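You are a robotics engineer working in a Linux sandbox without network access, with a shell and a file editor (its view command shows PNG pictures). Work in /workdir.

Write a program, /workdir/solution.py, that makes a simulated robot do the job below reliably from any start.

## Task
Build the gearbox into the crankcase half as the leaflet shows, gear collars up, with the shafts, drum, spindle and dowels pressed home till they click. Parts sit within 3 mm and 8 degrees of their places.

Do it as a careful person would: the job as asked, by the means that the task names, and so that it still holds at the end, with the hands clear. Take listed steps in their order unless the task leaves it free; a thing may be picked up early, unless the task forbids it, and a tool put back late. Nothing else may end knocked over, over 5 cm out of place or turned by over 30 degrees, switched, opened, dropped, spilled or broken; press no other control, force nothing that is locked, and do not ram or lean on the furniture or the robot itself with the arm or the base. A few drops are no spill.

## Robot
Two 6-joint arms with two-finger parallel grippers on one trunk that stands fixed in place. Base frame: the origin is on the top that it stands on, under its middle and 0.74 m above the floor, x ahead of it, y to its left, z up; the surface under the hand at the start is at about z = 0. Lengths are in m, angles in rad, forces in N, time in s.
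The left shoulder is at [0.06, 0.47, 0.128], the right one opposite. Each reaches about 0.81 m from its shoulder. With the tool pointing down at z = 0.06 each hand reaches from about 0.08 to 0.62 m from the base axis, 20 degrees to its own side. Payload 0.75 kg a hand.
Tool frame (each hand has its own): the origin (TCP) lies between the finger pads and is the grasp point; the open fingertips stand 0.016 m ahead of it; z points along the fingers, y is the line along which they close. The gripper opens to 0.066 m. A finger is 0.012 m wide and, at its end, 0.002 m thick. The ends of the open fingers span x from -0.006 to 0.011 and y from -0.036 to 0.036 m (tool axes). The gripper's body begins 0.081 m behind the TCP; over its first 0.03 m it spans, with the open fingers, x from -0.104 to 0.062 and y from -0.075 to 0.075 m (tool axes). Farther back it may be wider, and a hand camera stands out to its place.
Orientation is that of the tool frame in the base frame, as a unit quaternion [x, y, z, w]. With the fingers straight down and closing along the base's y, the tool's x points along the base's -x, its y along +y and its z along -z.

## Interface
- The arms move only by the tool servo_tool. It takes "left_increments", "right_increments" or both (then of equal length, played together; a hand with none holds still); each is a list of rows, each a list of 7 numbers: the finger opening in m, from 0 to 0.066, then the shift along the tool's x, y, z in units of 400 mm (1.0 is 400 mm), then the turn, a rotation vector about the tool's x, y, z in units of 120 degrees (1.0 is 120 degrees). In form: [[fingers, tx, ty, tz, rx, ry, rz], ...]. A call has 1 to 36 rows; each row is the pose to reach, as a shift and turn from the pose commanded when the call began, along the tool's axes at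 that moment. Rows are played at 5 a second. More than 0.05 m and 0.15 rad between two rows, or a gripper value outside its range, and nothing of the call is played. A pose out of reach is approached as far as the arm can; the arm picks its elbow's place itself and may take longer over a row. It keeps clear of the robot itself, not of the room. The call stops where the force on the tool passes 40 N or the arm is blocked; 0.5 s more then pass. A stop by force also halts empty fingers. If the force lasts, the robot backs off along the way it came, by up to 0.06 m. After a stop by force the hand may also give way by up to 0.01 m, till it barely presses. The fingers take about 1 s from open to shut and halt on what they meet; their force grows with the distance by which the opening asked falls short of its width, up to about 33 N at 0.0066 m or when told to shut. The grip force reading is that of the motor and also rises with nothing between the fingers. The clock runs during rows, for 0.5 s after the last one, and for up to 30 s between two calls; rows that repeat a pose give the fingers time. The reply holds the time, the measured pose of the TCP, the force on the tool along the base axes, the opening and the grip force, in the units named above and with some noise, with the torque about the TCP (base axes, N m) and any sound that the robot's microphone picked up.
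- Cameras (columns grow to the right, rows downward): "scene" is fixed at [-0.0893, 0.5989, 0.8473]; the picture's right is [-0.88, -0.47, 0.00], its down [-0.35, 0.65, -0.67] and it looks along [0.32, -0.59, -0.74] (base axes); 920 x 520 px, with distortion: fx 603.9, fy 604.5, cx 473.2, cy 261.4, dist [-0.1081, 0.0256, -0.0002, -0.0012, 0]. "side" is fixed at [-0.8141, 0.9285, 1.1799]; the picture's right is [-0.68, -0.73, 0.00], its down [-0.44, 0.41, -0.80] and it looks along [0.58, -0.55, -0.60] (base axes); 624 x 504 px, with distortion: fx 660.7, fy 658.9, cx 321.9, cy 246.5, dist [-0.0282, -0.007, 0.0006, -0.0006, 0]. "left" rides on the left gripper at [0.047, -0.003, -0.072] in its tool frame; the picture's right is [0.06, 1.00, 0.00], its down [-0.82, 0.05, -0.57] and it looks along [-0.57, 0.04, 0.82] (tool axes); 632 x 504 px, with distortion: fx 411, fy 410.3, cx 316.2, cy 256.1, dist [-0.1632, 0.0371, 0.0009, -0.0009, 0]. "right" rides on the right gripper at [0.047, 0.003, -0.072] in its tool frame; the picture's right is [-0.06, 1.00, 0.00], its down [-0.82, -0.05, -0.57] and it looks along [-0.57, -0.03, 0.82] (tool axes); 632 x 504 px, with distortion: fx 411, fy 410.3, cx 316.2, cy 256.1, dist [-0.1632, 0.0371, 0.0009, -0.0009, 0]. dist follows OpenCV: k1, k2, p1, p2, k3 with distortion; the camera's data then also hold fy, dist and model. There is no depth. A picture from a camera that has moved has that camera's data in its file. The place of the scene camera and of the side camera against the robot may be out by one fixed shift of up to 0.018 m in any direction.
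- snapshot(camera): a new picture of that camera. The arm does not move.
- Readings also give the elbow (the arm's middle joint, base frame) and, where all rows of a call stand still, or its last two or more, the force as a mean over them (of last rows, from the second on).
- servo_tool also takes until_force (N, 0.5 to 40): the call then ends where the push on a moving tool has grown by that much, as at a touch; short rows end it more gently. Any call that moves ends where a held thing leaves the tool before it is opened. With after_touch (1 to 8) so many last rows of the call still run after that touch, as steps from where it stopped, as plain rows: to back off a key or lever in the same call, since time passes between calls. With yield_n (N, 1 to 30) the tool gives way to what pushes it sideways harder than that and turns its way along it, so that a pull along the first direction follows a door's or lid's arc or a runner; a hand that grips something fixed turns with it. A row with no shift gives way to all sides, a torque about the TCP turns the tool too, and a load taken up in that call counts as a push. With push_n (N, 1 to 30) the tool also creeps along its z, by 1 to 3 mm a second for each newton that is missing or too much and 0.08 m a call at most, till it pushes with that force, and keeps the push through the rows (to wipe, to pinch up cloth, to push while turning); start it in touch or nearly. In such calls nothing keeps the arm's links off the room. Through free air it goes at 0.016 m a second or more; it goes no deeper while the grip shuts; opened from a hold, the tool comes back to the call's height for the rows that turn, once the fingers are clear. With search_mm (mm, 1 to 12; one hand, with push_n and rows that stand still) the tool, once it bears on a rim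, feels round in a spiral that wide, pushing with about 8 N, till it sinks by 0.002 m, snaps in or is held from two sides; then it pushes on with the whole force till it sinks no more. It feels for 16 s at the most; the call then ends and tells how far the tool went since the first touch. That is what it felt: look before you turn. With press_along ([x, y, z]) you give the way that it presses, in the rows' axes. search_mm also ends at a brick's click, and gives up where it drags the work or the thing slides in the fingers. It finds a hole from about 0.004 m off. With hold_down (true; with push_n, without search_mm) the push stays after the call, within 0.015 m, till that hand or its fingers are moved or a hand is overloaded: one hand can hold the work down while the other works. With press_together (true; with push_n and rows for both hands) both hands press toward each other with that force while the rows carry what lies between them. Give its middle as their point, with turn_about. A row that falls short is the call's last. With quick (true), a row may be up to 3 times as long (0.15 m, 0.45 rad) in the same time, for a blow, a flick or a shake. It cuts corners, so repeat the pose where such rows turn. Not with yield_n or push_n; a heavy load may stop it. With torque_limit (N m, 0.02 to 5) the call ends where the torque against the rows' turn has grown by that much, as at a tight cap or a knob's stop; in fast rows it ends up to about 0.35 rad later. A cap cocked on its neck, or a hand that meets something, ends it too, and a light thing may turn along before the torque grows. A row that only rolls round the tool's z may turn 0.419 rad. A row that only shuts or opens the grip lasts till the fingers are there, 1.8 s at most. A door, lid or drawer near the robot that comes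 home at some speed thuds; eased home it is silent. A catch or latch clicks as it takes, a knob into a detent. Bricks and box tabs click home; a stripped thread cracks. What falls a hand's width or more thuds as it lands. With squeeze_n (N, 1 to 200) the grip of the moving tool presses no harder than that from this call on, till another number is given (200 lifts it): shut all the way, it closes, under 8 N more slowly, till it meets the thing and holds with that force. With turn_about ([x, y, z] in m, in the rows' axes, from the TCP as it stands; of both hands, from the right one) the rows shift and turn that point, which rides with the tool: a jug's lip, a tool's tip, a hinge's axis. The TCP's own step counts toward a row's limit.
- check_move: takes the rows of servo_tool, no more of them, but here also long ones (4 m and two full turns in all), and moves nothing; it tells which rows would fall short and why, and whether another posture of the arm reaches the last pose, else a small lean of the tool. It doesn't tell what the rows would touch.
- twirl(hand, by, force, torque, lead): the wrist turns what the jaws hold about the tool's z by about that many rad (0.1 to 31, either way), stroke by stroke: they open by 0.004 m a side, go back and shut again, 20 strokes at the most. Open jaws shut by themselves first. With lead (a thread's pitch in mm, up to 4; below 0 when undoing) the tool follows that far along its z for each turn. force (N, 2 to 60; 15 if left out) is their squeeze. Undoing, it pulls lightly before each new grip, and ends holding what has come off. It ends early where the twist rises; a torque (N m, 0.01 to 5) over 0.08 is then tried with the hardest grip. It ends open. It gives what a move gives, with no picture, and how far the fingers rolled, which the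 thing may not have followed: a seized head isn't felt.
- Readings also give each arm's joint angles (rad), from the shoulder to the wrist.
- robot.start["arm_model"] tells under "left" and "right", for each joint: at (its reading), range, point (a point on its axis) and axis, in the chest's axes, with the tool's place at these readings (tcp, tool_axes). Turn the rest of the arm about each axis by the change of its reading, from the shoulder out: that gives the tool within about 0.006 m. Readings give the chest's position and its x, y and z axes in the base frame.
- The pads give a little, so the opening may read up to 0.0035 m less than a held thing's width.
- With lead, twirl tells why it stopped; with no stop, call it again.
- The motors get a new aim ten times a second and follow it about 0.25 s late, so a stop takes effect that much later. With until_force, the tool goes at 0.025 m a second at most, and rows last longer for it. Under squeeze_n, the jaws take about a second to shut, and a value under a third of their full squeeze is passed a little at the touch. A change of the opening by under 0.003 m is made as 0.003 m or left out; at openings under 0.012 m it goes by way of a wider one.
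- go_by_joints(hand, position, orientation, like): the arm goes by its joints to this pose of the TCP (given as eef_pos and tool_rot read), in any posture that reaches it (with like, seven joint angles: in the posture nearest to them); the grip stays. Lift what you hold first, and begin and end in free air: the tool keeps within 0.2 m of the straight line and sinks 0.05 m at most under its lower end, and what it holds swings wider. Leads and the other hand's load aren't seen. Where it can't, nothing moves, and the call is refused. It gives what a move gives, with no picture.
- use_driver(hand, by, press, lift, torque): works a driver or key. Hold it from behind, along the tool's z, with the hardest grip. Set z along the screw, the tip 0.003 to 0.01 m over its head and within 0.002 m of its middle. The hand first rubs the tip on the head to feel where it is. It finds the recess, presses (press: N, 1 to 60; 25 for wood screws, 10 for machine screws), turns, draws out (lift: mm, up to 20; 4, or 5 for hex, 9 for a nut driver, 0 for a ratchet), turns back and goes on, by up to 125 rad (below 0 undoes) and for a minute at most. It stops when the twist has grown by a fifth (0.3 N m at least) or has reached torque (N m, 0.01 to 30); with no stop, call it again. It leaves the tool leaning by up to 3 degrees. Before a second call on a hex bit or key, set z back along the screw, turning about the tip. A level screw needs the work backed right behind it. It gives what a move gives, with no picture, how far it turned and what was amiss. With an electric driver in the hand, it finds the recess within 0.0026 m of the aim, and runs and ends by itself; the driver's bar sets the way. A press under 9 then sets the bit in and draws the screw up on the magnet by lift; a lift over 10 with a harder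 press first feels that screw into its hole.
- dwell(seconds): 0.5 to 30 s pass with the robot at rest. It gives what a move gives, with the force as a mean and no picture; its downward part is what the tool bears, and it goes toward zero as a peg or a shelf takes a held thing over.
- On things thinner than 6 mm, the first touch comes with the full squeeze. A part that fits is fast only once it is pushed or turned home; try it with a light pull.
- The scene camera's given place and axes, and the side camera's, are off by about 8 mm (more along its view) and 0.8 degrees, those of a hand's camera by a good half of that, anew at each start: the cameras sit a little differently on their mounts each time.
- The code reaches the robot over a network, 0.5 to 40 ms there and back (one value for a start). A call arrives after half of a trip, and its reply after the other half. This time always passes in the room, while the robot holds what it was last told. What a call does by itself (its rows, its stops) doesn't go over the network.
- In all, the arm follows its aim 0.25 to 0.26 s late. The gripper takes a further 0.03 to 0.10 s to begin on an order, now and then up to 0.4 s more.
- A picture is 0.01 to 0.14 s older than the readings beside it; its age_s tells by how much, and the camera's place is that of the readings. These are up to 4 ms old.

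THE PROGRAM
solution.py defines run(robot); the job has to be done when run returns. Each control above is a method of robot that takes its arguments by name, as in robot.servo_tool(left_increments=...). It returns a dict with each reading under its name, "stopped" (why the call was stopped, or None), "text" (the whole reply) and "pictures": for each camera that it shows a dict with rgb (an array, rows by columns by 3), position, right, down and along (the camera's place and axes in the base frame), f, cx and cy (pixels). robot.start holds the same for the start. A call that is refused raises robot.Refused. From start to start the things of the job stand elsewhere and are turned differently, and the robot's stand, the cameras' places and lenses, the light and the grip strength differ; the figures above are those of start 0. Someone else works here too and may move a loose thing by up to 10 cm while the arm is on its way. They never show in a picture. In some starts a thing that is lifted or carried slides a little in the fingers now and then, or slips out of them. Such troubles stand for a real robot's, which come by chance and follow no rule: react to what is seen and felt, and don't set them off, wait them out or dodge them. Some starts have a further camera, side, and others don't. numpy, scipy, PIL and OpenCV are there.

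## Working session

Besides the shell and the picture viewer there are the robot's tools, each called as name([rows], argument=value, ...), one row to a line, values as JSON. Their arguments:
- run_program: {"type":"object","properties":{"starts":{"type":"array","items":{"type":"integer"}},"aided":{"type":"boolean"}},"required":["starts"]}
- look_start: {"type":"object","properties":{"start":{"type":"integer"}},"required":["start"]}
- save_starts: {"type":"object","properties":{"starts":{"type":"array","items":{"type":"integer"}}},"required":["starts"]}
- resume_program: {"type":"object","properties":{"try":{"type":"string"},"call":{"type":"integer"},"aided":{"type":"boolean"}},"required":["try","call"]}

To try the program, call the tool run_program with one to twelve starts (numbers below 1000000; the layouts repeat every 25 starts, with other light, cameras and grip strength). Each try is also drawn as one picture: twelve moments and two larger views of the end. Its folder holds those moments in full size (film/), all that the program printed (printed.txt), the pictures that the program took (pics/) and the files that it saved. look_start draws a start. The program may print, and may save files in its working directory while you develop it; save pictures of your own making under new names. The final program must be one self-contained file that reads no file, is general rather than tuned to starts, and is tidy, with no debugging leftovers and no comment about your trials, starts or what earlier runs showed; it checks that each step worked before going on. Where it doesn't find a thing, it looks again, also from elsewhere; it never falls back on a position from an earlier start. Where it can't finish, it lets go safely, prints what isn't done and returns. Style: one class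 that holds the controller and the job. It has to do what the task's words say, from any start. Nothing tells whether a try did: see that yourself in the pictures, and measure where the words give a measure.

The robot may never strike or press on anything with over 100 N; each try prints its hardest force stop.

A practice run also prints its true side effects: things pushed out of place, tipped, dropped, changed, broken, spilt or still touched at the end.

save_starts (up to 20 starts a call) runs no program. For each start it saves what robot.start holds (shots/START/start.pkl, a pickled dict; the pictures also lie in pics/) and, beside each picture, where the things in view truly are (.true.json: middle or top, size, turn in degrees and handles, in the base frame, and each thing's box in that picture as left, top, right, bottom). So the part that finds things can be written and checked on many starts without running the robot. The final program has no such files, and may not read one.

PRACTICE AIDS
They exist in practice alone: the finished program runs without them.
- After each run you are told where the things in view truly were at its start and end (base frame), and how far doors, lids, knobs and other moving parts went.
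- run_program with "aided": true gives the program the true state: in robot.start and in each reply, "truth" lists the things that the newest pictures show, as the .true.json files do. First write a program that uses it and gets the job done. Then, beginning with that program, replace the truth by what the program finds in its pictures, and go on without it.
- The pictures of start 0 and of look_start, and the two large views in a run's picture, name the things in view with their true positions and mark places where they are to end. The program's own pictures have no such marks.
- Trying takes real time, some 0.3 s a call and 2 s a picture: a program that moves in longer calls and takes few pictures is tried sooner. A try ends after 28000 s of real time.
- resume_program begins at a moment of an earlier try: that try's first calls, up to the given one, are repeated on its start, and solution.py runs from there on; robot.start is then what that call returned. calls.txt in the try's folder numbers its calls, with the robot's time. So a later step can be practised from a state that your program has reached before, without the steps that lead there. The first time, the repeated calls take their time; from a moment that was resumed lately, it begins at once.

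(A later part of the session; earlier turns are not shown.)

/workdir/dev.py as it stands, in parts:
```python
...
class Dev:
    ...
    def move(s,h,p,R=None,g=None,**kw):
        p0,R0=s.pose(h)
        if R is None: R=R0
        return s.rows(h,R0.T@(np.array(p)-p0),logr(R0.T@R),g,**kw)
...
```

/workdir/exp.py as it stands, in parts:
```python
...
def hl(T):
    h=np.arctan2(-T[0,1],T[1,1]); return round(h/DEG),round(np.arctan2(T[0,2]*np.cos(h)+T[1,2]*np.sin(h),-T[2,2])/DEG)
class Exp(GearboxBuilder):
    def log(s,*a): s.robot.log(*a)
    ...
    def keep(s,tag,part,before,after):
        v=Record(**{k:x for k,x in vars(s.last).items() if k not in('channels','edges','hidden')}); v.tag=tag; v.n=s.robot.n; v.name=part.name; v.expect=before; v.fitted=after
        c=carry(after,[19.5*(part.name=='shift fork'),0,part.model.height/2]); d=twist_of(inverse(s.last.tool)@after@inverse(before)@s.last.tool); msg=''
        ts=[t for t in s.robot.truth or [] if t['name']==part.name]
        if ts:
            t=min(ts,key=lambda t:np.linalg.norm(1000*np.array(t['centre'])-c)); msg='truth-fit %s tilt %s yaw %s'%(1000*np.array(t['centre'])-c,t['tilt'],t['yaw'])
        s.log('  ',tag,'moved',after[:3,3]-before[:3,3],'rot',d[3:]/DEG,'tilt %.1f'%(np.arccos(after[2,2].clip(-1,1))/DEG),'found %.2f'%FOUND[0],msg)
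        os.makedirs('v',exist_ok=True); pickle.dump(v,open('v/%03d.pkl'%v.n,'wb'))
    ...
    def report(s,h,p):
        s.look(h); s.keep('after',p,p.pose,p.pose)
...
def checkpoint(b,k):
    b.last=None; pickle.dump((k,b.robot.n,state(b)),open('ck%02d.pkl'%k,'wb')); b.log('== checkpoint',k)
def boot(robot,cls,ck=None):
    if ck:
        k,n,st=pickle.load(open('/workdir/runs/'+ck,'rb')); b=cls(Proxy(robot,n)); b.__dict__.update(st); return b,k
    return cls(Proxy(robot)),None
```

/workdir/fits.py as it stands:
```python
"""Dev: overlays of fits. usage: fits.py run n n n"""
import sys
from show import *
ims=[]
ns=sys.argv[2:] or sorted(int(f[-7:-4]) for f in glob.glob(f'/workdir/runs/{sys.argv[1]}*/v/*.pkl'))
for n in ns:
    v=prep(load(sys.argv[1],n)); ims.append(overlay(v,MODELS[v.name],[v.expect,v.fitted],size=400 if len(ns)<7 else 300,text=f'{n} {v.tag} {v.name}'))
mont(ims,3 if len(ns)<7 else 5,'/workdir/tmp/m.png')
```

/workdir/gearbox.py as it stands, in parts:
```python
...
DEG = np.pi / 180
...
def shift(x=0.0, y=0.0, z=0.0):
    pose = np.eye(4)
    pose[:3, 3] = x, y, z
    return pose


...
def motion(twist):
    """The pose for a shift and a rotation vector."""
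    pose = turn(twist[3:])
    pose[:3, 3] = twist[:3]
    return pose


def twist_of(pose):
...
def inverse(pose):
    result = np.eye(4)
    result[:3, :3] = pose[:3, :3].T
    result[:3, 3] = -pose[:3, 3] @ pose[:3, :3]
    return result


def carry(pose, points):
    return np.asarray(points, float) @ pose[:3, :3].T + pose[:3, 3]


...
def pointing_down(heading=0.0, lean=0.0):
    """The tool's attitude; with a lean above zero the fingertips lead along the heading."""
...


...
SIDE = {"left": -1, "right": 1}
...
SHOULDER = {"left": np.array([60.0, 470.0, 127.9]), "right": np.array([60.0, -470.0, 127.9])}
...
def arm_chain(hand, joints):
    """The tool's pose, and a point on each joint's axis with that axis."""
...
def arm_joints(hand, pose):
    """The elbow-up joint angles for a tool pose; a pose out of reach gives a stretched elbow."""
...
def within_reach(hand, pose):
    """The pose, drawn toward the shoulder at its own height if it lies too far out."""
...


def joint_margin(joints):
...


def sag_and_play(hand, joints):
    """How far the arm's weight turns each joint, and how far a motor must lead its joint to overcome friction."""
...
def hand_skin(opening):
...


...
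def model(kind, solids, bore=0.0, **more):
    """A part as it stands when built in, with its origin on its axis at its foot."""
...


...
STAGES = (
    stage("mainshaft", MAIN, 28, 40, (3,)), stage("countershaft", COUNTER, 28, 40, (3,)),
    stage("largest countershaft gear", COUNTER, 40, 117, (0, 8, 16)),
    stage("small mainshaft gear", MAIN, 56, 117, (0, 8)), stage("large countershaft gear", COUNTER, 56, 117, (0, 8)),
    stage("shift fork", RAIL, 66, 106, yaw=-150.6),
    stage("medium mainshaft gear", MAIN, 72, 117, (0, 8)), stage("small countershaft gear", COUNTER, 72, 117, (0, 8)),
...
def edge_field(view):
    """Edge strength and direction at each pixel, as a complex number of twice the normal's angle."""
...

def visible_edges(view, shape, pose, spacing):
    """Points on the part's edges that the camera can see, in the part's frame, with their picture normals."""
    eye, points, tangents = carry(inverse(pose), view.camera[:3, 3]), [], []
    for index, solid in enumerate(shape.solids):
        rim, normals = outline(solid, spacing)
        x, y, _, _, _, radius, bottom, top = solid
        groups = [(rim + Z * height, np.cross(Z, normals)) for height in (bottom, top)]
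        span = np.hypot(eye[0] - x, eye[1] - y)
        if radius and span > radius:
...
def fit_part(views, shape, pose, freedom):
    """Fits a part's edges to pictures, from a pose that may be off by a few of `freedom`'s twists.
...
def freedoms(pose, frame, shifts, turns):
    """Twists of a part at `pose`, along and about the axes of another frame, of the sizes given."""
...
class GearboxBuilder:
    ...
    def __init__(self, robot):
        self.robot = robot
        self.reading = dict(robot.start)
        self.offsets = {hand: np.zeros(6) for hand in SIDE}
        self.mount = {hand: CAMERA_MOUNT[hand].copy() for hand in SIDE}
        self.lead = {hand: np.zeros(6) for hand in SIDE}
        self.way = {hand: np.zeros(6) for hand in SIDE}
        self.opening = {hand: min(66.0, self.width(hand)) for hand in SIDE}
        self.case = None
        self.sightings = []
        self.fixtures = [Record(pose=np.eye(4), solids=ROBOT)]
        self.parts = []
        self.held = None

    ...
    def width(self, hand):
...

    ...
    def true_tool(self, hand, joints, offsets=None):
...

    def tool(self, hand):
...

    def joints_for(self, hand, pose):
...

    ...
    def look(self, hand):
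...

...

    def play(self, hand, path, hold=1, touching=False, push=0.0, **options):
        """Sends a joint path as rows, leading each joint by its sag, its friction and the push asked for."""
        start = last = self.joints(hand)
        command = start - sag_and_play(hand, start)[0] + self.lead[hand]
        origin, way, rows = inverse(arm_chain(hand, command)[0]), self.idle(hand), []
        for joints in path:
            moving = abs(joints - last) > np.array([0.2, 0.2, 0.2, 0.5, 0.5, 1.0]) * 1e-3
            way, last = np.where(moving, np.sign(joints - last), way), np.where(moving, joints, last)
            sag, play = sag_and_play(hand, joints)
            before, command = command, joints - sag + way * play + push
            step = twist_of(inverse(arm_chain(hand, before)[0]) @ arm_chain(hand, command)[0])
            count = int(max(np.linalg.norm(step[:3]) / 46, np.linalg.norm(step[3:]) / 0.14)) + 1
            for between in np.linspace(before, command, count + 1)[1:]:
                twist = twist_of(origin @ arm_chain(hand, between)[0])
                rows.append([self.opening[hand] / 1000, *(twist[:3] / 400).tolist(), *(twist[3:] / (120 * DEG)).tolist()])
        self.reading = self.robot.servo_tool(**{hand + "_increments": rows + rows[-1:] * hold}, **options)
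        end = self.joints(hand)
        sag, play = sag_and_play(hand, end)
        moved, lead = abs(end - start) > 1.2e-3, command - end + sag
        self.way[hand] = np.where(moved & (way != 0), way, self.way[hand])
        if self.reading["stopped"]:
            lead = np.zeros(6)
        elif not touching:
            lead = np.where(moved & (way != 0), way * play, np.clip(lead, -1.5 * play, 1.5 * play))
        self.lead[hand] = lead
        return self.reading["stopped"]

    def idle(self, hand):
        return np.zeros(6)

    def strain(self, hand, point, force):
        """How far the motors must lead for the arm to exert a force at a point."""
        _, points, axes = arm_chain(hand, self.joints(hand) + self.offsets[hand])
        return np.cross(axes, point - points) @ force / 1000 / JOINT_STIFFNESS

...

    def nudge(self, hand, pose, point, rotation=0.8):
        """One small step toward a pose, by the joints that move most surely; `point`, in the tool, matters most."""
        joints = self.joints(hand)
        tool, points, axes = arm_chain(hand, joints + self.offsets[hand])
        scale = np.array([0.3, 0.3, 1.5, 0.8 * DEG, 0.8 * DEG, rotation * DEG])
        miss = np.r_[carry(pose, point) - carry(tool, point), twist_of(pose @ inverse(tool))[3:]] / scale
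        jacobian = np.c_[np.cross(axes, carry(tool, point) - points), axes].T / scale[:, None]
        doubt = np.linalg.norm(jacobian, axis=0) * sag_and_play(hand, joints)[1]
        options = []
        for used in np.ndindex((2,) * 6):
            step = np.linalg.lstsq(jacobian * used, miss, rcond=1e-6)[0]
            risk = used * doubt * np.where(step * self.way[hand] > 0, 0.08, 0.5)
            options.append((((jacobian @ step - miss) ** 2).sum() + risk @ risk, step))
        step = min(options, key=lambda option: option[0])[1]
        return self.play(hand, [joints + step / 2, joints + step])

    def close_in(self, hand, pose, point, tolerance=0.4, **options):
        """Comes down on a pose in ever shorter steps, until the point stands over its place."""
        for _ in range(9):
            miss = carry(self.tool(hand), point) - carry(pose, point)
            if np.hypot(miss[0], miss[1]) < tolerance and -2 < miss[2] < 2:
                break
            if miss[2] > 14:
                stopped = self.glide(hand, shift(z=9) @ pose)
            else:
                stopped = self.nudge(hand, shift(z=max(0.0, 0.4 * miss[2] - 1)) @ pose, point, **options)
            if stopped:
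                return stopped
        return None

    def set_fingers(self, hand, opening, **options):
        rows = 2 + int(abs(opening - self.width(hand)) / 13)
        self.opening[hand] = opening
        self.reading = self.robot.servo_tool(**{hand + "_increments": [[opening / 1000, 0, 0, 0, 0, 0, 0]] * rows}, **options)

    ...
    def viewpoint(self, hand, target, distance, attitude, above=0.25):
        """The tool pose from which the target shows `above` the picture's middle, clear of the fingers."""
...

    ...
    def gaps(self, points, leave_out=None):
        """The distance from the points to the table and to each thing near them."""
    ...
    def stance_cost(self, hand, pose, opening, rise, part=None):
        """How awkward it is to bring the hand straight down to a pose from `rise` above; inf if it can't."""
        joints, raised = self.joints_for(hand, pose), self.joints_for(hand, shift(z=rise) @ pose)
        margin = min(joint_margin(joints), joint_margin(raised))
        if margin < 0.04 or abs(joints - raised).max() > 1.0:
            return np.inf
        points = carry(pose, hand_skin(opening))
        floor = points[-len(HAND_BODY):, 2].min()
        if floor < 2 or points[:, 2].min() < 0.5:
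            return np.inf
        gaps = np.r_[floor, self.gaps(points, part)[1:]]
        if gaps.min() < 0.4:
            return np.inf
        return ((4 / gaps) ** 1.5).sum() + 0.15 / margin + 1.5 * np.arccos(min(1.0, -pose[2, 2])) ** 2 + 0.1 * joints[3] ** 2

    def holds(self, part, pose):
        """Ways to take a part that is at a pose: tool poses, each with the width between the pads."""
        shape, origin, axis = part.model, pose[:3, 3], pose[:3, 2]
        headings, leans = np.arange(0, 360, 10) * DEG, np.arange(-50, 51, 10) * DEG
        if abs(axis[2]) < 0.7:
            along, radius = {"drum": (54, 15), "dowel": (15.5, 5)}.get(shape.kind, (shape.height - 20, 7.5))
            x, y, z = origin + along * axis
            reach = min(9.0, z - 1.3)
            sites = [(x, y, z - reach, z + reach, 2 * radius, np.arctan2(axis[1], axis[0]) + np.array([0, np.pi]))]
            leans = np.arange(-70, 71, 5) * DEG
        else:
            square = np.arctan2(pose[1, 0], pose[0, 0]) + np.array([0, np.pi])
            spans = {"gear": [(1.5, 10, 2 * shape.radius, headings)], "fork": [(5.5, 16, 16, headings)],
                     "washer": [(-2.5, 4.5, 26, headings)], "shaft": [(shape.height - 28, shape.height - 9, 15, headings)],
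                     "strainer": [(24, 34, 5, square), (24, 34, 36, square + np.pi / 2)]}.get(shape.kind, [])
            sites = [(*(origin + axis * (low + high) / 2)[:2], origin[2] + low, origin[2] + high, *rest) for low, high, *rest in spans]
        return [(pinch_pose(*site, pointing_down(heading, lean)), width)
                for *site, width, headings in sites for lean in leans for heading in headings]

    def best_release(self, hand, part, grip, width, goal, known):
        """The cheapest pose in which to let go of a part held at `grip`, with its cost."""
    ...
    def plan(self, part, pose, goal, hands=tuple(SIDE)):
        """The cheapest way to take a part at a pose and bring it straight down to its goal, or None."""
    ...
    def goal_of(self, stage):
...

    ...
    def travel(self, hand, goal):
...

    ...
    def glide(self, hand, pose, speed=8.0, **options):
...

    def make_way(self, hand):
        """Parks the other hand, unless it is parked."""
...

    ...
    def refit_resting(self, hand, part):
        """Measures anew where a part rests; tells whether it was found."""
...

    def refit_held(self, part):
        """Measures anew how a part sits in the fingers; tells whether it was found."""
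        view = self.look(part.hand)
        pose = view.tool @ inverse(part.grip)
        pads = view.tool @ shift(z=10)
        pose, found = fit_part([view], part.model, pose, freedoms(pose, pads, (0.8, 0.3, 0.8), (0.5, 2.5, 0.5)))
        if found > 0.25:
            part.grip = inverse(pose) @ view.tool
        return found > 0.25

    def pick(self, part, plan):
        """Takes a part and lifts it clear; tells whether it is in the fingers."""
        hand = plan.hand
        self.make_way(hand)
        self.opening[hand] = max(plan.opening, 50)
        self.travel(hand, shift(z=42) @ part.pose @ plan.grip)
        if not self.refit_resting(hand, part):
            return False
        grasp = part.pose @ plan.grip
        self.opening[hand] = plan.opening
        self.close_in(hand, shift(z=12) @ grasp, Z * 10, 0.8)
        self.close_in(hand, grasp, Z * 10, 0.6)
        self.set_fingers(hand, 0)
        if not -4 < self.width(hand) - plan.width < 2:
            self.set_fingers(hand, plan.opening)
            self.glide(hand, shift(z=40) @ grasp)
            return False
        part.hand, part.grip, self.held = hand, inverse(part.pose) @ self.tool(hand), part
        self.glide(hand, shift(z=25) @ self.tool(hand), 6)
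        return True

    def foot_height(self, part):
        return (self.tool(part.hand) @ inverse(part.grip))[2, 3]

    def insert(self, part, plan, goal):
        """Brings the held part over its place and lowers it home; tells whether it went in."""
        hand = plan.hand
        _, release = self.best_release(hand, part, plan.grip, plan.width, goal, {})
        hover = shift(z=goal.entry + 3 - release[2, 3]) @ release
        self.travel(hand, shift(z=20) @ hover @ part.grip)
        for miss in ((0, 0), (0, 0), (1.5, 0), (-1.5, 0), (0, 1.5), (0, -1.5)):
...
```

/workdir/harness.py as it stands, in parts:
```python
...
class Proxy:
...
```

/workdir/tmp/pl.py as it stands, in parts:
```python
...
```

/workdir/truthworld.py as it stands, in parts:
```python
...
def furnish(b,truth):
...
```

```bash
cd /workdir; python - <<'E'
s=open('gearbox.py').read()
s=s.replace("self.idle(hand), []","np.zeros(6), []").replace("    def idle(self, hand):\n        return np.zeros(6)\n\n","")
a=s.index('    def play(self'); b=s.index('    def strain(self')
s=s[:a]+'''    def command(self, hand):
        """The joint angles that the motors aim at."""
        joints = self.joints(hand)
        return joints - sag_and_play(hand, joints)[0] + self.lead[hand]

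    def send(self, hand, poses, way, hold=1, touching=False, **options):
        """Sends poses for the motors to aim at; `way` is the direction in which each joint is to end its move."""
        start, before = self.joints(hand), arm_chain(hand, self.command(hand))[0]
        origin, rows = inverse(before), []
        for pose in poses:
            step = twist_of(inverse(before) @ pose)
            count = int(max(np.linalg.norm(step[:3]) / 46, np.linalg.norm(step[3:]) / 0.14)) + 1
            for share in np.arange(1, count + 1) / count:
                twist = twist_of(origin @ before @ motion(share * step))
                rows.append([self.opening[hand] / 1000, *(twist[:3] / 400).tolist(), *(twist[3:] / (120 * DEG)).tolist()])
            before = pose
        self.reading = self.robot.servo_tool(**{hand + "_increments": rows + rows[-1:] * hold}, **options)
        end = self.joints(hand)
        sag, play = sag_and_play(hand, end)
        lead = (arm_joints(hand, before) - end + sag + np.pi) % (2 * np.pi) - np.pi
        if self.reading["stopped"]:
            lead = np.zeros(6)
        elif not touching:
            lead = np.where((abs(end - start) > 2e-3) & (way != 0), way * play, np.clip(lead, -play, play))
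        self.lead[hand] = lead
        return self.reading["stopped"]

    def play(self, hand, path, push=0.0, **options):
        """Sends a joint path, leading each joint by its sag, its friction and the push asked for."""
        last, way, poses = self.joints(hand), np.zeros(6), []
        for joints in path:
            moving = abs(joints - last) > 5e-4
            way, last = np.where(moving, np.sign(joints - last), way), np.where(moving, joints, last)
            sag, play = sag_and_play(hand, joints)
            poses.append(arm_chain(hand, joints - sag + way * play + push)[0])
        return self.send(hand, poses, way, **options)

    def slide(self, hand, point, place, speed=2.5, **options):
        """Brings a point of the tool straight to a place nearby by shifts alone, which the arm follows best."""
        joints, lead, way, poses = self.joints(hand), self.lead[hand], np.zeros(6), []
        aim, start = arm_chain(hand, self.command(hand))[0], carry(self.tool(hand), point)
        for target in np.linspace(start, place, int(np.linalg.norm(place - start) / speed) + 2)[1:]:
            sag, play = sag_and_play(hand, joints)
            for _ in range(25):
                lead = (arm_joints(hand, aim) + sag - joints + np.pi) % (2 * np.pi) - np.pi
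                step = lead - np.clip(lead, -play, play)
                miss = target - carry(self.true_tool(hand, joints + step), point)
                if np.linalg.norm(miss) < 0.1:
                    break
                aim = shift(*0.8 * miss) @ aim
            joints, way = joints + step, np.sign(step)
            poses.append(aim)
        return self.send(hand, poses, way, **options)

'''+s[b:]
a=s.index('    def nudge(self'); b=s.index('    def set_fingers(self')
s=s[:a]+'''    def close_in(self, hand, point, place, tolerance=0.45):
        """Comes down on a place in ever shorter steps, until the point of the tool stands over it."""
        for _ in range(8):
            miss = carry(self.tool(hand), point) - place
            if np.hypot(miss[0], miss[1]) < tolerance and abs(miss[2]) < 2.5:
                break
            stopped = self.slide(hand, point, place + Z * max(0.0, 0.5 * miss[2] - 0.5), 5)
            if stopped:
                return stopped
        return None

'''+s[b:]
s=s.replace("        self.way = {hand: np.zeros(6) for hand in SIDE}\n","")
open('gearbox.py','w').write(s)
s=open('exp.py').read()
a=s.index("    def close_in(s"); b=s.index("    def set_fingers(s")
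s=s[:a]+'''    trail=None
    def close_in(s,h,pt,place,*a,**k):
        s.trail=[]; r=super().close_in(h,pt,place,*a,**k); e=carry(s.tool(h),pt)-place
        s.log('   close_in',' '.join('%.1f'%x for x in s.trail),'->',e); s.trail=None; return r
    def slide(s,h,pt,place,*a,**k):
        if s.trail is not None: s.trail.append(np.hypot(*(carry(s.tool(h),pt)-place)[:2]))
        r=super().slide(h,pt,place,*a,**k)
        if s.trail is None: s.log('   slide to z %.1f'%place[2],'miss',carry(s.tool(h),pt)-place,'F',np.round(s.reading[h+'_wrist_force']))
        return r
    def play(s,h,path,**k):
        r=super().play(h,path,**k)
        if 'push' in k: s.log('   push',carry(s.tool(h),[2.5,0,16])-s.case[:3,3],'F',np.round(s.reading.get(h+'_mean force',s.reading[h+'_wrist_force'])))
        return r
    def send(s,h,poses,way,**k):
        q0=s.joints(h); l0=s.lead[h].copy(); c0=s.command(h); r=super().send(h,poses,way,**k)
        pickle.dump((s.robot.n,h,q0,l0,c0,np.array([arm_joints(h,p) for p in poses]),way,s.joints(h),k.get('touching',False)),open('moves.pkl','ab')); return r
'''+s[b:]
open('exp.py','w').write(s)
E
cat > solution.py <<'E'
import sys; sys.path.insert(0,'/workdir')
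from exp import *
def run(robot):
    b,k=boot(robot,Exp,'013_start3/ck00.pkl')
    furnish(b,[]); rng=np.random.default_rng(0)
    for h,head,lean in (('left',-60,25),('right',70,15)):
        b.make_way(h)
        T=shift(374,-20,130)@pointing_down(head*DEG,lean*DEG); b.travel(h,shift(z=25)@T); p0=np.array([374,-20,110.]); pt=carry(inverse(T),p0)
        b.log(h,b.joints(h)*100)
        for i in range(7):
            p=p0+np.r_[rng.normal(size=2)*1.0,0]
            b.glide(h,shift(z=30)@T); b.glide(h,shift(z=14)@T,5); b.close_in(h,pt,p)
            b.slide(h,pt,p-Z*4); b.slide(h,pt,p-Z*12)
E
```

```text
(no output)
```

resume_program(try="013_start3", call=34)

```text
start 3: the program ran to its end; ended at 236 s after 122 calls; force stops 0; side effects: none; picture: runs/018_start3/film.png
truly, at the start (base frame, m): largest countershaft gear middle [0.168, -0.218, 0.008], turned 89.0 degrees; large countershaft gear middle [0.612, -0.259, 0.008], turned -4.0 degrees; small countershaft gear middle [0.199, -0.353, 0.008], turned 31.0 degrees; smallest countershaft gear middle [0.359, -0.424, 0.007], turned 67.0 degrees; small mainshaft gear middle [0.602, 0.341, 0.008], turned -12.0 degrees; medium mainshaft gear middle [0.251, 0.0, 0.008], turned 156.0 degrees; large mainshaft gear middle [0.145, 0.223, 0.007], turned -76.0 degrees; kick pinion middle [0.514, 0.103, 0.005], turned 34.0 degrees; shift fork middle [0.234, 0.3, 0.008], turned -140.0 degrees; shift fork middle [0.137, 0.023, 0.008], turned 93.0 degrees; thrust washer middle [0.423, -0.24, 0.025], turned -101.0 degrees; thrust washer middle [0.413, -0.295, 0.025], turned -101.0 degrees; oil strainer middle [0.366, -0.294, 0.033], turned -101.0 degrees; mainshaft middle [0.497, 0.346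, 0.051], turned -91.0 degrees; countershaft middle [0.497, 0.296, 0.051], turned -91.0 degrees; shift drum middle [0.377, 0.238, 0.015], turned -48.0 degrees
truly, at the end (base frame, m): largest countershaft gear middle [0.168, -0.218, 0.008], turned 89.0 degrees; large countershaft gear middle [0.612, -0.259, 0.008], turned -4.0 degrees; small countershaft gear middle [0.199, -0.353, 0.008], turned 31.0 degrees; smallest countershaft gear middle [0.359, -0.424, 0.007], turned 67.0 degrees; small mainshaft gear middle [0.602, 0.341, 0.008], turned -12.0 degrees; medium mainshaft gear middle [0.251, 0.0, 0.008], turned 156.0 degrees; large mainshaft gear middle [0.145, 0.223, 0.007], turned -76.0 degrees; kick pinion middle [0.514, 0.103, 0.005], turned 34.0 degrees; shift fork middle [0.234, 0.3, 0.008], turned -140.0 degrees; shift fork middle [0.137, 0.023, 0.008], turned 93.0 degrees; thrust washer middle [0.423, -0.24, 0.025], turned -101.0 degrees; thrust washer middle [0.413, -0.295, 0.025], turned -101.0 degrees; oil strainer middle [0.366, -0.294, 0.033], turned -101.0 degrees; mainshaft middle [0.497, 0.346, 0.051], turned -91.0 degrees; countershaft middle [0.497, 0.296, 0.051], turned -91.0 degrees; shift drum middle [0.377, 0.238, 0.015], turned -48.0 degrees
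```

```bash
cd /workdir; cut -c1-200 runs/018_start3/log.txt | sed 's/ F \[.*//; s/^\[[0-9]* [0-9]*s\] *//' | paste - - - 
```

```text
left [100.3  52.4 112.5  -1.2 105.3  -7.9]	close_in 1.0 0.6 1.0 1.0 0.8 0.5 0.7 0.8 -> [ 0.2  0.  -0.1]	slide to z 106.0 miss [ 0.4 -1.3  2.8]
slide to z 98.0 miss [-0.1 -0.6  1. ]	close_in 1.9 0.3 0.2 -> [0.2 0.4 1.6]	slide to z 106.0 miss [0.5 0.4 1.6]
slide to z 98.0 miss [ 0.3 -0.5  1.4]	close_in 2.2 1.2 0.6 0.5 0.7 0.8 0.8 1.2 -> [-0.3 -0.6  2.1]	slide to z 106.0 miss [ 0.4 -2.   3. ]
slide to z 98.0 miss [-0.2 -0.6 -0.1]	close_in 1.3 1.3 0.6 -> [-0.1  0.3  2.4]	slide to z 106.0 miss [ 0.6 -0.4  1.2]
slide to z 98.0 miss [0.5 0.4 0.2]	close_in 1.7 0.5 0.5 0.7 0.5 -> [-0.3  0.1 -0.9]	slide to z 106.0 miss [ 0.3 -0.6  0.1]
slide to z 98.0 miss [ 0.6  0.  -0.1]	close_in 2.0 0.9 0.8 0.7 -> [0.2 0.1 0.2]	slide to z 106.0 miss [-0.3  0.1 -0.4]
slide to z 98.0 miss [-0.5 -0.1 -0.9]	close_in 4.3 1.5 0.5 1.0 1.5 0.5 0.8 1.0 -> [ 1.2  0.6 -0.2]	slide to z 106.0 miss [ 2.5 -1.5  4. ]
slide to z 98.0 miss [-0.2  0.1 -0.6]	right [ 94.1  52.6 108.8   9.3 126.8 -32.6]	close_in 2.7 0.9 1.1 -> [0.  0.  1.2]
slide to z 106.0 miss [ 0.2 -1.1 -1.7]	slide to z 98.0 miss [1.4 0.5 4.4]	close_in 2.9 1.5 -> [-0.2 -0.1  1.9]
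slide to z 106.0 miss [-0.4  1.   0.9]	slide to z 98.0 miss [-0.4  0.7  4.3]	close_in 2.3 0.9 0.9 1.7 1.5 0.1 2.2 -> [-0.3 -0.2  1.3]
slide to z 106.0 miss [ 0.1 -0.1  0.4]	slide to z 98.0 miss [0.2 0.5 5.7]	close_in 1.0 0.8 0.5 -> [-0.3  0.1  0.2]
slide to z 106.0 miss [0.4 0.4 1.4]	slide to z 98.0 miss [ 0.3 -0.3  5.3]	close_in 3.2 0.3 0.8 -> [-0.3  0.3  0.7]
slide to z 106.0 miss [-0.5 -0.1  0.3]	slide to z 98.0 miss [-0.   0.3  4.8]	close_in 1.5 0.1 0.4 -> [0.2 0.  2. ]
slide to z 106.0 miss [0.5 0.4 0.3]	slide to z 98.0 miss [0.5 0.1 4.7]	close_in 3.1 0.3 0.5 -> [-0.1  0.1  1.2]
slide to z 106.0 miss [0.1 0.4 1. ]	slide to z 98.0 miss [0.2 0.1 0.6]	
```

```bash
cd /workdir; python - <<'E'
s=open('gearbox.py').read()
s=s.replace('''        return ((4 / gaps) ** 1.5).sum() + 0.15 / margin + 1.5 * np.arccos(min(1.0, -pose[2, 2])) ** 2 + 0.1 * joints[3] ** 2
''','''        stretch, lean = 0.6 / (joints[2] - 0.2), np.arccos(min(1.0, -pose[2, 2]))
        return ((4 / gaps) ** 1.5).sum() + 0.15 / margin + stretch ** 3 + 1.5 * lean ** 2 + 0.1 * joints[3] ** 2
''')
s=s.replace('''"shaft": [(shape.height - 28, shape.height - 9, 15, headings)],''','''"shaft": [(36, 54, 15, headings)],''')
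s=s.replace('''            square = np.arctan2(pose[1, 0], pose[0, 0]) + np.array([0, np.pi])
''','''            square = np.arctan2(pose[1, 0], pose[0, 0]) + np.array([0, np.pi])
            leans = leans[leans > 15 * DEG] if shape.kind == "shaft" else leans
''')
a=s.index('    def refit_held(self')
s=s[:a]+'''    def refit_held(self, part):
        """Measures anew how a part sits in the fingers, by the edges that stay put in its last pictures."""
        view = self.look(part.hand)
        part.fields = part.fields[-2:] + [edge_field(view)]
        view.edges = steady_edges(part.fields)
        pose, pads = view.tool @ inverse(part.grip), view.tool @ shift(z=10)
        pose, found = fit_part([view], part.model, pose, freedoms(pose, pads, (0.8, 0.3, 0.8), (0.5, 2.0, 0.5)))
        if found > 0.2:
            part.grip = inverse(pose) @ view.tool
        return found > 0.2

    def pick(self, part, plan):
        """Takes a part and lifts it clear; tells whether it is in the fingers."""
        hand, pads = plan.hand, Z * 10
        self.make_way(hand)
        self.opening[hand] = max(plan.opening, 50)
        self.travel(hand, shift(z=42) @ part.pose @ plan.grip)
        if not self.refit_resting(hand, part):
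            return False
        grasp = part.pose @ plan.grip
        self.opening[hand] = plan.opening
        self.glide(hand, shift(z=14) @ grasp)
        self.close_in(hand, pads, carry(grasp, pads), 0.7, 1.2)
        self.set_fingers(hand, 0)
        if not -4 < self.width(hand) - plan.width < 2:
            self.set_fingers(hand, plan.opening)
            self.glide(hand, shift(z=40) @ grasp)
            return False
        part.hand, part.grip, part.fields, self.held = hand, inverse(part.pose) @ self.tool(hand), [], part
        self.glide(hand, shift(z=25) @ self.tool(hand), 6)
        self.refit_held(part)
        return True

    def insert(self, part, plan, goal):
        """Brings the held part over its place and lowers it home; tells whether it went in."""
        hand = plan.hand
        _, release = self.best_release(hand, part, plan.grip, plan.width, goal, {})
        hover = shift(z=goal.entry + 3 - release[2, 3]) @ release
        self.travel(hand, shift(z=32) @ hover @ part.grip)
        self.refit_held(part)
        for offset in ((0, 0), (0, 0), (1.5, 0), (-1.5, 0), (0, 1.5), (0, -1.5)):
            self.glide(hand, shift(z=13) @ hover @ part.grip, 5)
            self.refit_held(part)
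            foot, place = inverse(part.grip)[:3, 3], hover[:3, 3] + [*offset, 0]
            self.close_in(hand, foot, place)
            self.slide(hand, foot, place - Z * 4)
            for depth in (goal.entry - 7, goal.entry - 15, release[2, 3]):
                place[2] = max(depth, release[2, 3])
                self.slide(hand, foot, place, 4, touching=True)
                short = carry(self.tool(hand), foot)[2] - release[2, 3]
                if short < 2.5:
                    return True
                if short > place[2] - release[2, 3] + 4.5:
                    break
            self.glide(hand, shift(z=goal.entry + 24 - carry(self.tool(hand), foot)[2]) @ self.tool(hand), 6)
        return False

    def let_go(self, part, plan, pose):
        hand = part.hand
        self.set_fingers(hand, min(66, plan.width + 7))
        part.pose, part.fields, self.held = pose, [], None
        self.glide(hand, within_reach(hand, shift(z=max(135 - self.tool(hand)[2, 3], 30)) @ self.tool(hand)))

    def press_home(self, hand, part):
        """Presses on a part's top with the shut fingertips until it clicks; tells whether it did."""
        top, tip = carry(part.pose, Z * (part.model.height + 2)), np.array([2.5, 0, 16])
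        stances = [shift(*top) @ pointing_down(heading * DEG, lean * DEG) @ shift(*-tip)
                   for lean in (0, 8, -8, 15, -15) for heading in range(0, 360, 15)]
        stance = min(stances, key=lambda pose: self.stance_cost(hand, pose, 0, 30, part))
        self.opening[hand] = 0
        self.travel(hand, shift(z=18) @ stance)
        self.close_in(hand, tip, top + Z * 4, 0.8)
        self.slide(hand, tip, top - Z * 2, touching=True)
        rest, clicked = self.joints(hand), False
        for force in (8, 16, 22, 27, 32):
            self.play(hand, [rest] * 2, hold=2, touching=True, push=self.strain(hand, top, -Z * force))
            clicked = "heard" in self.reading["text"]
            if clicked or self.reading["stopped"]:
                break
        self.play(hand, [rest], touching=True)
        self.glide(hand, shift(z=30) @ self.tool(hand))
        return clicked
'''
s=s.replace("def close_in(self, hand, point, place, tolerance=0.45):","def close_in(self, hand, point, place, tolerance=0.55, leeway=2.5):").replace("abs(miss[2]) < 2.5:","abs(miss[2]) < leeway:")
s=s.replace('''def visible_edges(''','''def steady_edges(fields):
    """The edges that at least two of the fields share."""
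    best, agreement = fields[0], 0
    for index, first in enumerate(fields):
        for second in fields[:index]:
            shared = (first * second.conj()).real / (np.sqrt(abs(first * second)) + 1e-9)
            shared = np.minimum(shared, 3 * np.minimum(abs(first), abs(second)))
            both = (first + second) / (abs(first + second) + 1e-9) * np.maximum(shared, 0)
            best, agreement = np.where(shared >= agreement, both, best * (agreement > 0)), np.maximum(shared, agreement)
    return best


def visible_edges(''')
open('gearbox.py','w').write(s)
s=open('exp.py').read()
s=s.replace("v.tag=tag; v.n=s.robot.n; v.name","v.steady=s.last.edges if tag=='held' else None; v.tag=tag; v.n=s.robot.n; v.name")
open('exp.py','w').write(s)
E
python tmp/pl.py all; cat > solution.py <<'E'
import sys; sys.path.insert(0,'/workdir')
from exp import *
def run(robot):
    b,k=boot(robot,Exp,'013_start3/ck00.pkl')
    for k in range(k,14):
        checkpoint(b,k); st=STAGES[k]; p=next(p for p in b.parts if p.name==st.name and not p.seated); goal=b.goal_of(st)
        pl=b.plan(p,p.pose,goal); b.log(st.name,pl.hand,hl(p.pose@pl.grip))
        if not b.pick(p,pl): b.log('PICK FAILED'); return
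        if not b.insert(p,pl,goal): b.log('INSERT FAILED'); return
        b.let_go(p,pl,goal.pose); p.seated=True
        if p.model.kind=='shaft': b.log('click',b.press_home(pl.hand,p))
        b.report(pl.hand,p)
    checkpoint(b,k+1)
E
```

```text
mainshaft [497. 346.   6.] left 1.2 (-90, 20) -> (-40, 20) 0.7 z 31.0 w 15 0.4s
countershaft [497. 296.   6.] left 3.6 (-90, 30) -> (0, 30) 2.8 z 31.0 w 15 0.4s
largest countershaft gear [ 168. -218.    0.] right 1.2 (180, 10) -> (70, 10) 0.9 z 40.0 w 58.0 1.7s
small mainshaft gear [602. 341.   0.] left 2.1 (-30, 20) -> (-70, 20) 1.4 z 56.0 w 26.0 0.9s
large countershaft gear [ 612. -259.    0.] right 2.4 (-130, -20) -> (-100, -20) 1.5 z 56.0 w 52.0 1.1s
shift fork [248.9 312.5   0. ] left 4.5 (-100, 30) -> (-111, 30) 3.6 z 66.0 w 16 0.3s
medium mainshaft gear [251.   0.   0.] left 2.3 (0, 20) -> (-70, 20) 1.7 z 72.0 w 32.0 1.9s
small countershaft gear [ 199. -353.    0.] right 2.2 (170, 10) -> (70, 10) 1.8 z 72.0 w 46.0 1.3s
shift fork [138.    3.5   0. ] right 3.5 (0, 10) -> (58, 10) 3.0 z 82.0 w 16 0.7s
large mainshaft gear [145.  223.    0.5] left 2.3 (30, 20) -> (-60, 20) 1.8 z 88.0 w 42.0 1.4s
smallest countershaft gear [ 359.  -424.     0.5] right 2.4 (120, 10) -> (70, 10) 2.1 z 88.0 w 37.0 1.3s
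thrust washer [ 423. -240.   24.] right 5.4 (-40, 20) -> (90, 20) 4.2 z 105.0 w 26 2.1s
thrust washer [ 413. -295.   24.] right 5.0 (-10, -10) -> (-90, -10) 4.1 z 105.0 w 26 2.5s
kick spindle [494.2 186.    6. ] left 7.9 (20, 40) -> (-10, 40) 6.7 z 31.0 w 15 0.4s
shift drum [350.2 267.7  15. ] [ 0.7 -0.7  0. ] None 0.9s
kick pinion [514. 103.   0.] left 32.8 (-20, 30) -> (-110, 30) 31.2 z 67.0 w 29.0 3.2s
oil strainer [ 366. -294.   16.] right 7.3 (-11, 40) -> (0, 40) 6.0 z 27.0 w 36 0.3s
case dowel [514.  35.   5.] [0. 1. 0.] None 2.6s
case dowel [ 618.3 -369.8    5. ] right 10.0 (80, -5) -> (120, 85) 7.3 z 51.0 w 10 0.7s
```

resume_program(try="013_start3", call=34, aided=true)

```text
start 3: the program ran to its end; ended at 222 s after 95 calls; force stops 0; side effects: none; picture: runs/019_start3/film.png
truly, at the start (base frame, m): largest countershaft gear middle [0.168, -0.218, 0.008], turned 89.0 degrees; large countershaft gear middle [0.612, -0.259, 0.008], turned -4.0 degrees; small countershaft gear middle [0.199, -0.353, 0.008], turned 31.0 degrees; smallest countershaft gear middle [0.359, -0.424, 0.007], turned 67.0 degrees; small mainshaft gear middle [0.602, 0.341, 0.008], turned -12.0 degrees; medium mainshaft gear middle [0.251, 0.0, 0.008], turned 156.0 degrees; large mainshaft gear middle [0.145, 0.223, 0.007], turned -76.0 degrees; kick pinion middle [0.514, 0.103, 0.005], turned 34.0 degrees; shift fork middle [0.234, 0.3, 0.008], turned -140.0 degrees; shift fork middle [0.137, 0.023, 0.008], turned 93.0 degrees; thrust washer middle [0.423, -0.24, 0.025], turned -101.0 degrees; thrust washer middle [0.413, -0.295, 0.025], turned -101.0 degrees; oil strainer middle [0.366, -0.294, 0.033], turned -101.0 degrees; mainshaft middle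 [0.497, 0.346, 0.051], turned -91.0 degrees; countershaft middle [0.497, 0.296, 0.051], turned -91.0 degrees; shift drum middle [0.377, 0.238, 0.015], turned -48.0 degrees
truly, at the end (base frame, m): largest countershaft gear middle [0.375, -0.04, 0.048], turned -21.0 degrees; large countershaft gear middle [0.612, -0.259, 0.008], turned -4.0 degrees; small countershaft gear middle [0.199, -0.353, 0.008], turned 31.0 degrees; smallest countershaft gear middle [0.359, -0.424, 0.007], turned 67.0 degrees; small mainshaft gear middle [0.568, 0.286, 0.008], turned -14.0 degrees; medium mainshaft gear middle [0.251, 0.0, 0.008], turned 156.0 degrees; large mainshaft gear middle [0.145, 0.223, 0.007], turned -76.0 degrees; kick pinion middle [0.514, 0.103, 0.005], turned 34.0 degrees; shift fork middle [0.234, 0.3, 0.008], turned -140.0 degrees; shift fork middle [0.137, 0.023, 0.008], turned 93.0 degrees; thrust washer middle [0.423, -0.24, 0.025], turned -101.0 degrees; thrust washer middle [0.413, -0.295, 0.025], turned -101.0 degrees; oil strainer middle [0.366, -0.294, 0.033], turned -101.0 degrees; mainshaft middle [0.375, 0.0, 0.073], turned -51.0 degrees; countershaft middle [0.375, -0.04, 0.073], turned 12.0 degrees; shift drum middle [0.377, 0.238, 0.015], turned -48.0 degrees
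```

```bash
cd /workdir; cut -c1-170 runs/019_start3/log.txt | sed 's/^\[\([0-9]*\) [0-9]*s\] */\1 /; s/  */ /g' | head -150
```

```text
34 == checkpoint 0
34 mainshaft left (-90, 20)
36 rest moved [-0.4 -0.6 0. ] rot [0. 0. 0.] tilt 0.0 found 0.43 truth-fit [0.4 0.6 0.5] tilt 0 yaw -91.0
40 close_in 1.2 1.2 0.2 -> [-0. 0.2 1.1]
41 fingers 0 -> 13.9 tool moved [-0.2 -0.1 -0.5]
43 held moved [0.1 0.3 2. ] rot [-0.8 1.3 0.2] tilt 1.2 found 0.29 truth-fit [ 0.5 1.8 -1.8] tilt 0 yaw -92.0
45 held moved [ 0.8 -1.1 0.1] rot [ 0. -0.8 -0. ] tilt 1.1 found 0.33 truth-fit [ 0.1 2.2 -0.1] tilt 2 yaw -51.0
47 held moved [-0.1 -0.1 0. ] rot [ 0.1 -0. -0. ] tilt 0.3 found 0.37 truth-fit [-0.1 2.1 0.4] tilt 1 yaw -51.0
52 close_in 3.2 1.5 0.7 1.2 1.7 -> [-0.3 -0.1 -0.3]
53 slide to z 39.0 miss [ 1.1 -2.5 3.2] F [-1. -0. 2.]
54 slide to z 33.0 miss [ 0.6 -0.2 0.7] F [-0. -1. 2.]
55 slide to z 31.0 miss [ 0.9 -0.5 1. ] F [ 2. -0. 2.]
56 fingers 22 -> 22.0 tool moved [-1. 1.4 -1.3]
61 close_in 1.5 2.3 0.6 -> [-0.5 0.3 1.8]
62 slide to z 117.0 miss [ 0.4 -0.9 2.8] F [ 5. -6. 6.]
63 push [ 0.3 -0.1 119.5] F [ 3. -4. 12.]
64 push [ 0.4 -0.8 119.5] F [-3. 4. 21.]
65 <servo_tool> None | heard: snap
65 push [ -0.2 0.7 118.5] F [ 1. -2. 23.]
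67 click True
68 after moved [0. 0. 0.] rot [0. 0. 0.] tilt 0.0 found 0.37 truth-fit [1. 1.2 0.5] tilt 0 yaw -51.0
68 == checkpoint 1
68 countershaft left (-90, 30)
70 rest moved [-3.2 -3.2 0. ] rot [0. 0. 0.] tilt 0.0 found 0.63 truth-fit [0.2 3.2 0.5] tilt 0 yaw -91.0
74 close_in 1.3 1.3 0.4 -> [-0.4 0.2 0.3]
75 fingers 0 -> 13.9 tool moved [0.3 0. 0.3]
77 held moved [-0.6 1.8 0.8] rot [ 0. 1.2 -0.1] tilt 1.7 found 0.45 truth-fit [ 0.3 3.7 -0.4] tilt 1 yaw -90.0
79 held moved [-0.2 0. 0. ] rot [-0. -0.2 0. ] tilt 0.3 found 0.43 truth-fit [-0.9 1.1 1.1] tilt 1 yaw -1.0
81 held moved [-0.8 -0. 1.1] rot [ 0. 0.9 -0. ] tilt 0.8 found 0.47 truth-fit [-0.2 1.6 0.2] tilt 1 yaw -1.0
86 close_in 3.2 0.3 0.7 1.0 0.6 -> [-0.3 0.2 -0.3]
87 slide to z 39.0 miss [-0.3 0.1 -0.2] F [ 2. -7. -0.]
88 slide to z 33.0 miss [ 0.6 0.3 -1. ] F [ 2. -6. 1.]
89 fingers 22 -> 21.7 tool moved [ 0.1 0.4 -0.1]
94 close_in 1.6 0.4 0.4 -> [0.3 0.1 1.3]
95 slide to z 117.0 miss [0.1 0.5 2.9] F [ 6. -8. 1.]
96 push [ -0.8 -37.8 119.4] F [-4. 5. 5.]
97 <servo_tool> None | heard: snap
97 push [ -0.5 -38.1 118.1] F [ 4. -5. 18.]
99 click True
100 after moved [0. 0. 0.] rot [ 0. -0. 0.] tilt 0.0 found 0.47 truth-fit [0.9 1.2 0.5] tilt 0 yaw 12.0
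100 == checkpoint 2
100 largest countershaft gear right (180, 10)
104 rest moved [ 1.5 -0.8 0. ] rot [0. 0. 0.] tilt 0.0 found 0.30 truth-fit [-1.5 0.8 0. ] tilt 0 yaw 89.0
109 close_in 1.0 0.7 0.5 2.3 -> [ 0.3 0. -0.2]
110 fingers 0 -> 57.7 tool moved [0.2 0.1 0.1]
112 held moved [-0.8 0.5 2. ] rot [-0.2 4.1 0. ] tilt 4.1 found 0.37 truth-fit [-1.3 1.5 -1.6] tilt 0 yaw 89.0
114 held moved [-0. -0.3 0.2] rot [ 0.1 0.1 -0. ] tilt 0.1 found 0.37 truth-fit [ 1.9 5. -2.3] tilt 4 yaw -21.0
116 held moved [-0. 0.1 -0.1] rot [ 0.5 -0. -0.1] tilt 0.6 found 0.38 truth-fit [ 2.2 4.1 -2. ] tilt 4 yaw -21.0
119 close_in 2.1 0.8 0.5 -> [-0. -0.3 1.6]
120 slide to z 116.0 miss [0.1 0.2 3.2] F [3. 1. 7.]
121 slide to z 110.0 miss [-1. -1.5 -1.6] F [-1. -1. 3.]
122 slide to z 102.0 miss [-1. -1.9 -2.2] F [-0. -2. 3.]
123 slide to z 40.0 miss [-1.2 -2.1 2.2] F [-3. -5. 10.]
124 fingers 65 -> 64.7 tool moved [0. 0. 0.1]
126 after moved [0. 0. 0.] rot [-0. 0. 0.] tilt 0.0 found 0.38 truth-fit [0.9 1.2 0. ] tilt 0 yaw -21.0
126 == checkpoint 3
126 small mainshaft gear left (-30, 20)
129 rest moved [0. 0. 0.] rot [0. 0. 0.] tilt 0.0 found 0.00 truth-fit [-34. -55. 0.] tilt 0 yaw -14.0
129 PICK FAILED
```

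```bash
cd /workdir; python fits.py 019 43 47 81 104 112 116
```

```text
(no output)
```

View /workdir/tmp/m.png

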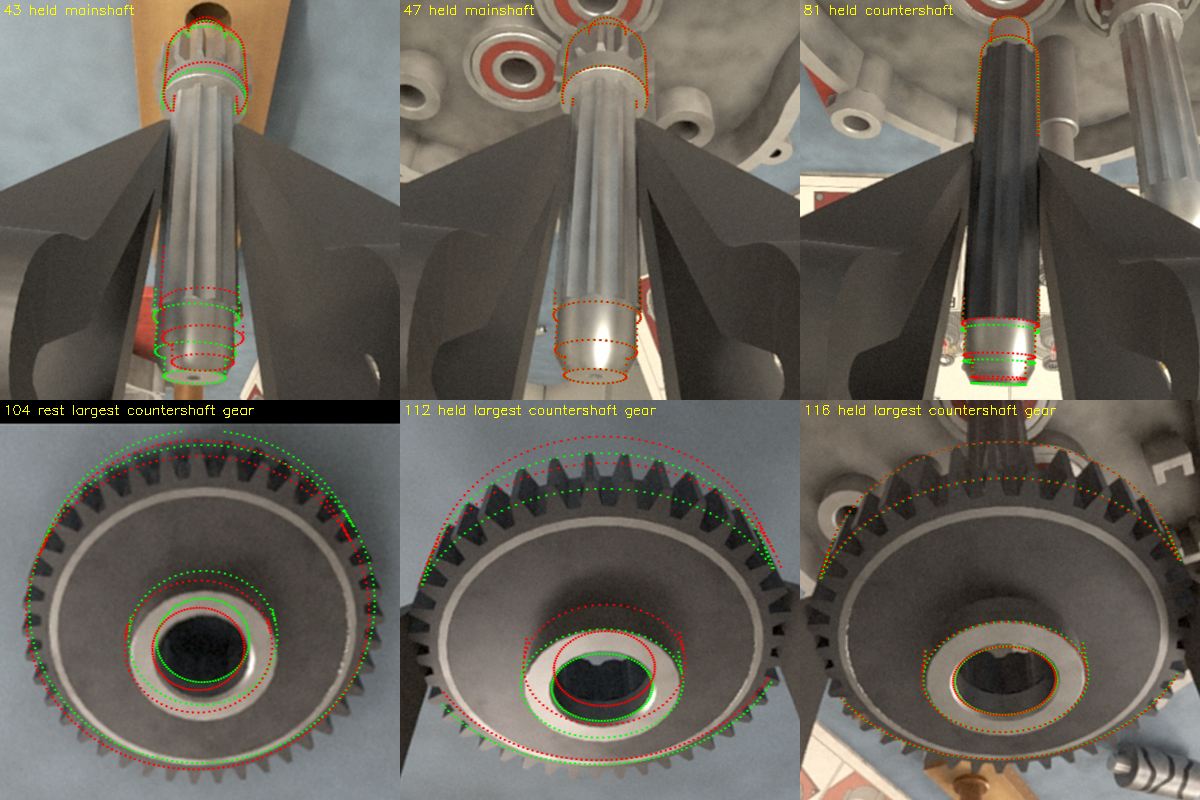

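```bash
cd /workdir; cat > solution.py <<'E'
import sys; sys.path.insert(0,'/workdir')
from exp import *
def run(robot):
    b,k=boot(robot,Exp,'013_start3/ck00.pkl')
    for h in ('left','right'):
        b.make_way(h)
        for p in sorted(b.parts,key=lambda p:p.pose[0,3]):
            c=carry(p.pose,[19.5*(p.name=='shift fork'),0,p.model.height/2])
            if (c[1]>-50)!=(h=='left'): continue
            bearing=np.arctan2(*(c-SHOULDER[h])[1::-1]); far=np.linalg.norm((c-SHOULDER[h])[:2])>480
            for tag,head,lean in (('top',np.pi,35),('oblique',0,25)) if far else (('top',0,-30),('oblique',0,25)):
                if tag=='top' and far: head,lean=np.pi,-35
                A=pointing_down(bearing+head,lean*DEG)
                T=b.viewpoint(h,c,135+p.model.height*.5*(p.model.kind=='shaft'),A,0.3); T=within_reach(h,T)
                if joint_margin(b.joints_for(h,T))<0 or b.gaps(carry(T,hand_skin(66))).min()<3: b.log('skip',p.name,tag); continue
                b.travel(h,T); b.look(h); b.keep(tag,p,p.pose,p.pose)
E
```

```text
(no output)
```

resume_program(try="013_start3", call=34, aided=true)

```text
start 3: the program ran to its end; ended at 148 s after 51 calls; force stops 0; side effects: none; picture: runs/020_start3/film.png
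truly, at the start (base frame, m): largest countershaft gear middle [0.168, -0.218, 0.008], turned 89.0 degrees; large countershaft gear middle [0.612, -0.259, 0.008], turned -4.0 degrees; small countershaft gear middle [0.199, -0.353, 0.008], turned 31.0 degrees; smallest countershaft gear middle [0.359, -0.424, 0.007], turned 67.0 degrees; small mainshaft gear middle [0.602, 0.341, 0.008], turned -12.0 degrees; medium mainshaft gear middle [0.251, 0.0, 0.008], turned 156.0 degrees; large mainshaft gear middle [0.145, 0.223, 0.007], turned -76.0 degrees; kick pinion middle [0.514, 0.103, 0.005], turned 34.0 degrees; shift fork middle [0.234, 0.3, 0.008], turned -140.0 degrees; shift fork middle [0.137, 0.023, 0.008], turned 93.0 degrees; thrust washer middle [0.423, -0.24, 0.025], turned -101.0 degrees; thrust washer middle [0.413, -0.295, 0.025], turned -101.0 degrees; oil strainer middle [0.366, -0.294, 0.033], turned -101.0 degrees; mainshaft middle [0.497, 0.346, 0.051], turned -91.0 degrees; countershaft middle [0.497, 0.296, 0.051], turned -91.0 degrees; shift drum middle [0.377, 0.238, 0.015], turned -48.0 degrees
truly, at the end (base frame, m): largest countershaft gear middle [0.095, -0.172, 0.008], turned 87.0 degrees; large countershaft gear middle [0.612, -0.259, 0.008], turned -4.0 degrees; small countershaft gear middle [0.199, -0.353, 0.008], turned 31.0 degrees; smallest countershaft gear middle [0.359, -0.424, 0.007], turned 67.0 degrees; small mainshaft gear middle [0.602, 0.341, 0.008], turned -12.0 degrees; medium mainshaft gear middle [0.251, 0.0, 0.008], turned 156.0 degrees; large mainshaft gear middle [0.145, 0.223, 0.007], turned -76.0 degrees; kick pinion middle [0.514, 0.103, 0.005], turned 34.0 degrees; shift fork middle [0.234, 0.3, 0.008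], turned -140.0 degrees; shift fork middle [0.137, 0.023, 0.008], turned 93.0 degrees; thrust washer middle [0.423, -0.24, 0.025], turned -101.0 degrees; thrust washer middle [0.413, -0.295, 0.025], turned -101.0 degrees; oil strainer middle [0.366, -0.294, 0.033], turned -101.0 degrees; mainshaft middle [0.497, 0.346, 0.051], turned -91.0 degrees; countershaft middle [0.497, 0.296, 0.051], turned -91.0 degrees; shift drum middle [0.377, 0.238, 0.015], turned -48.0 degrees
```

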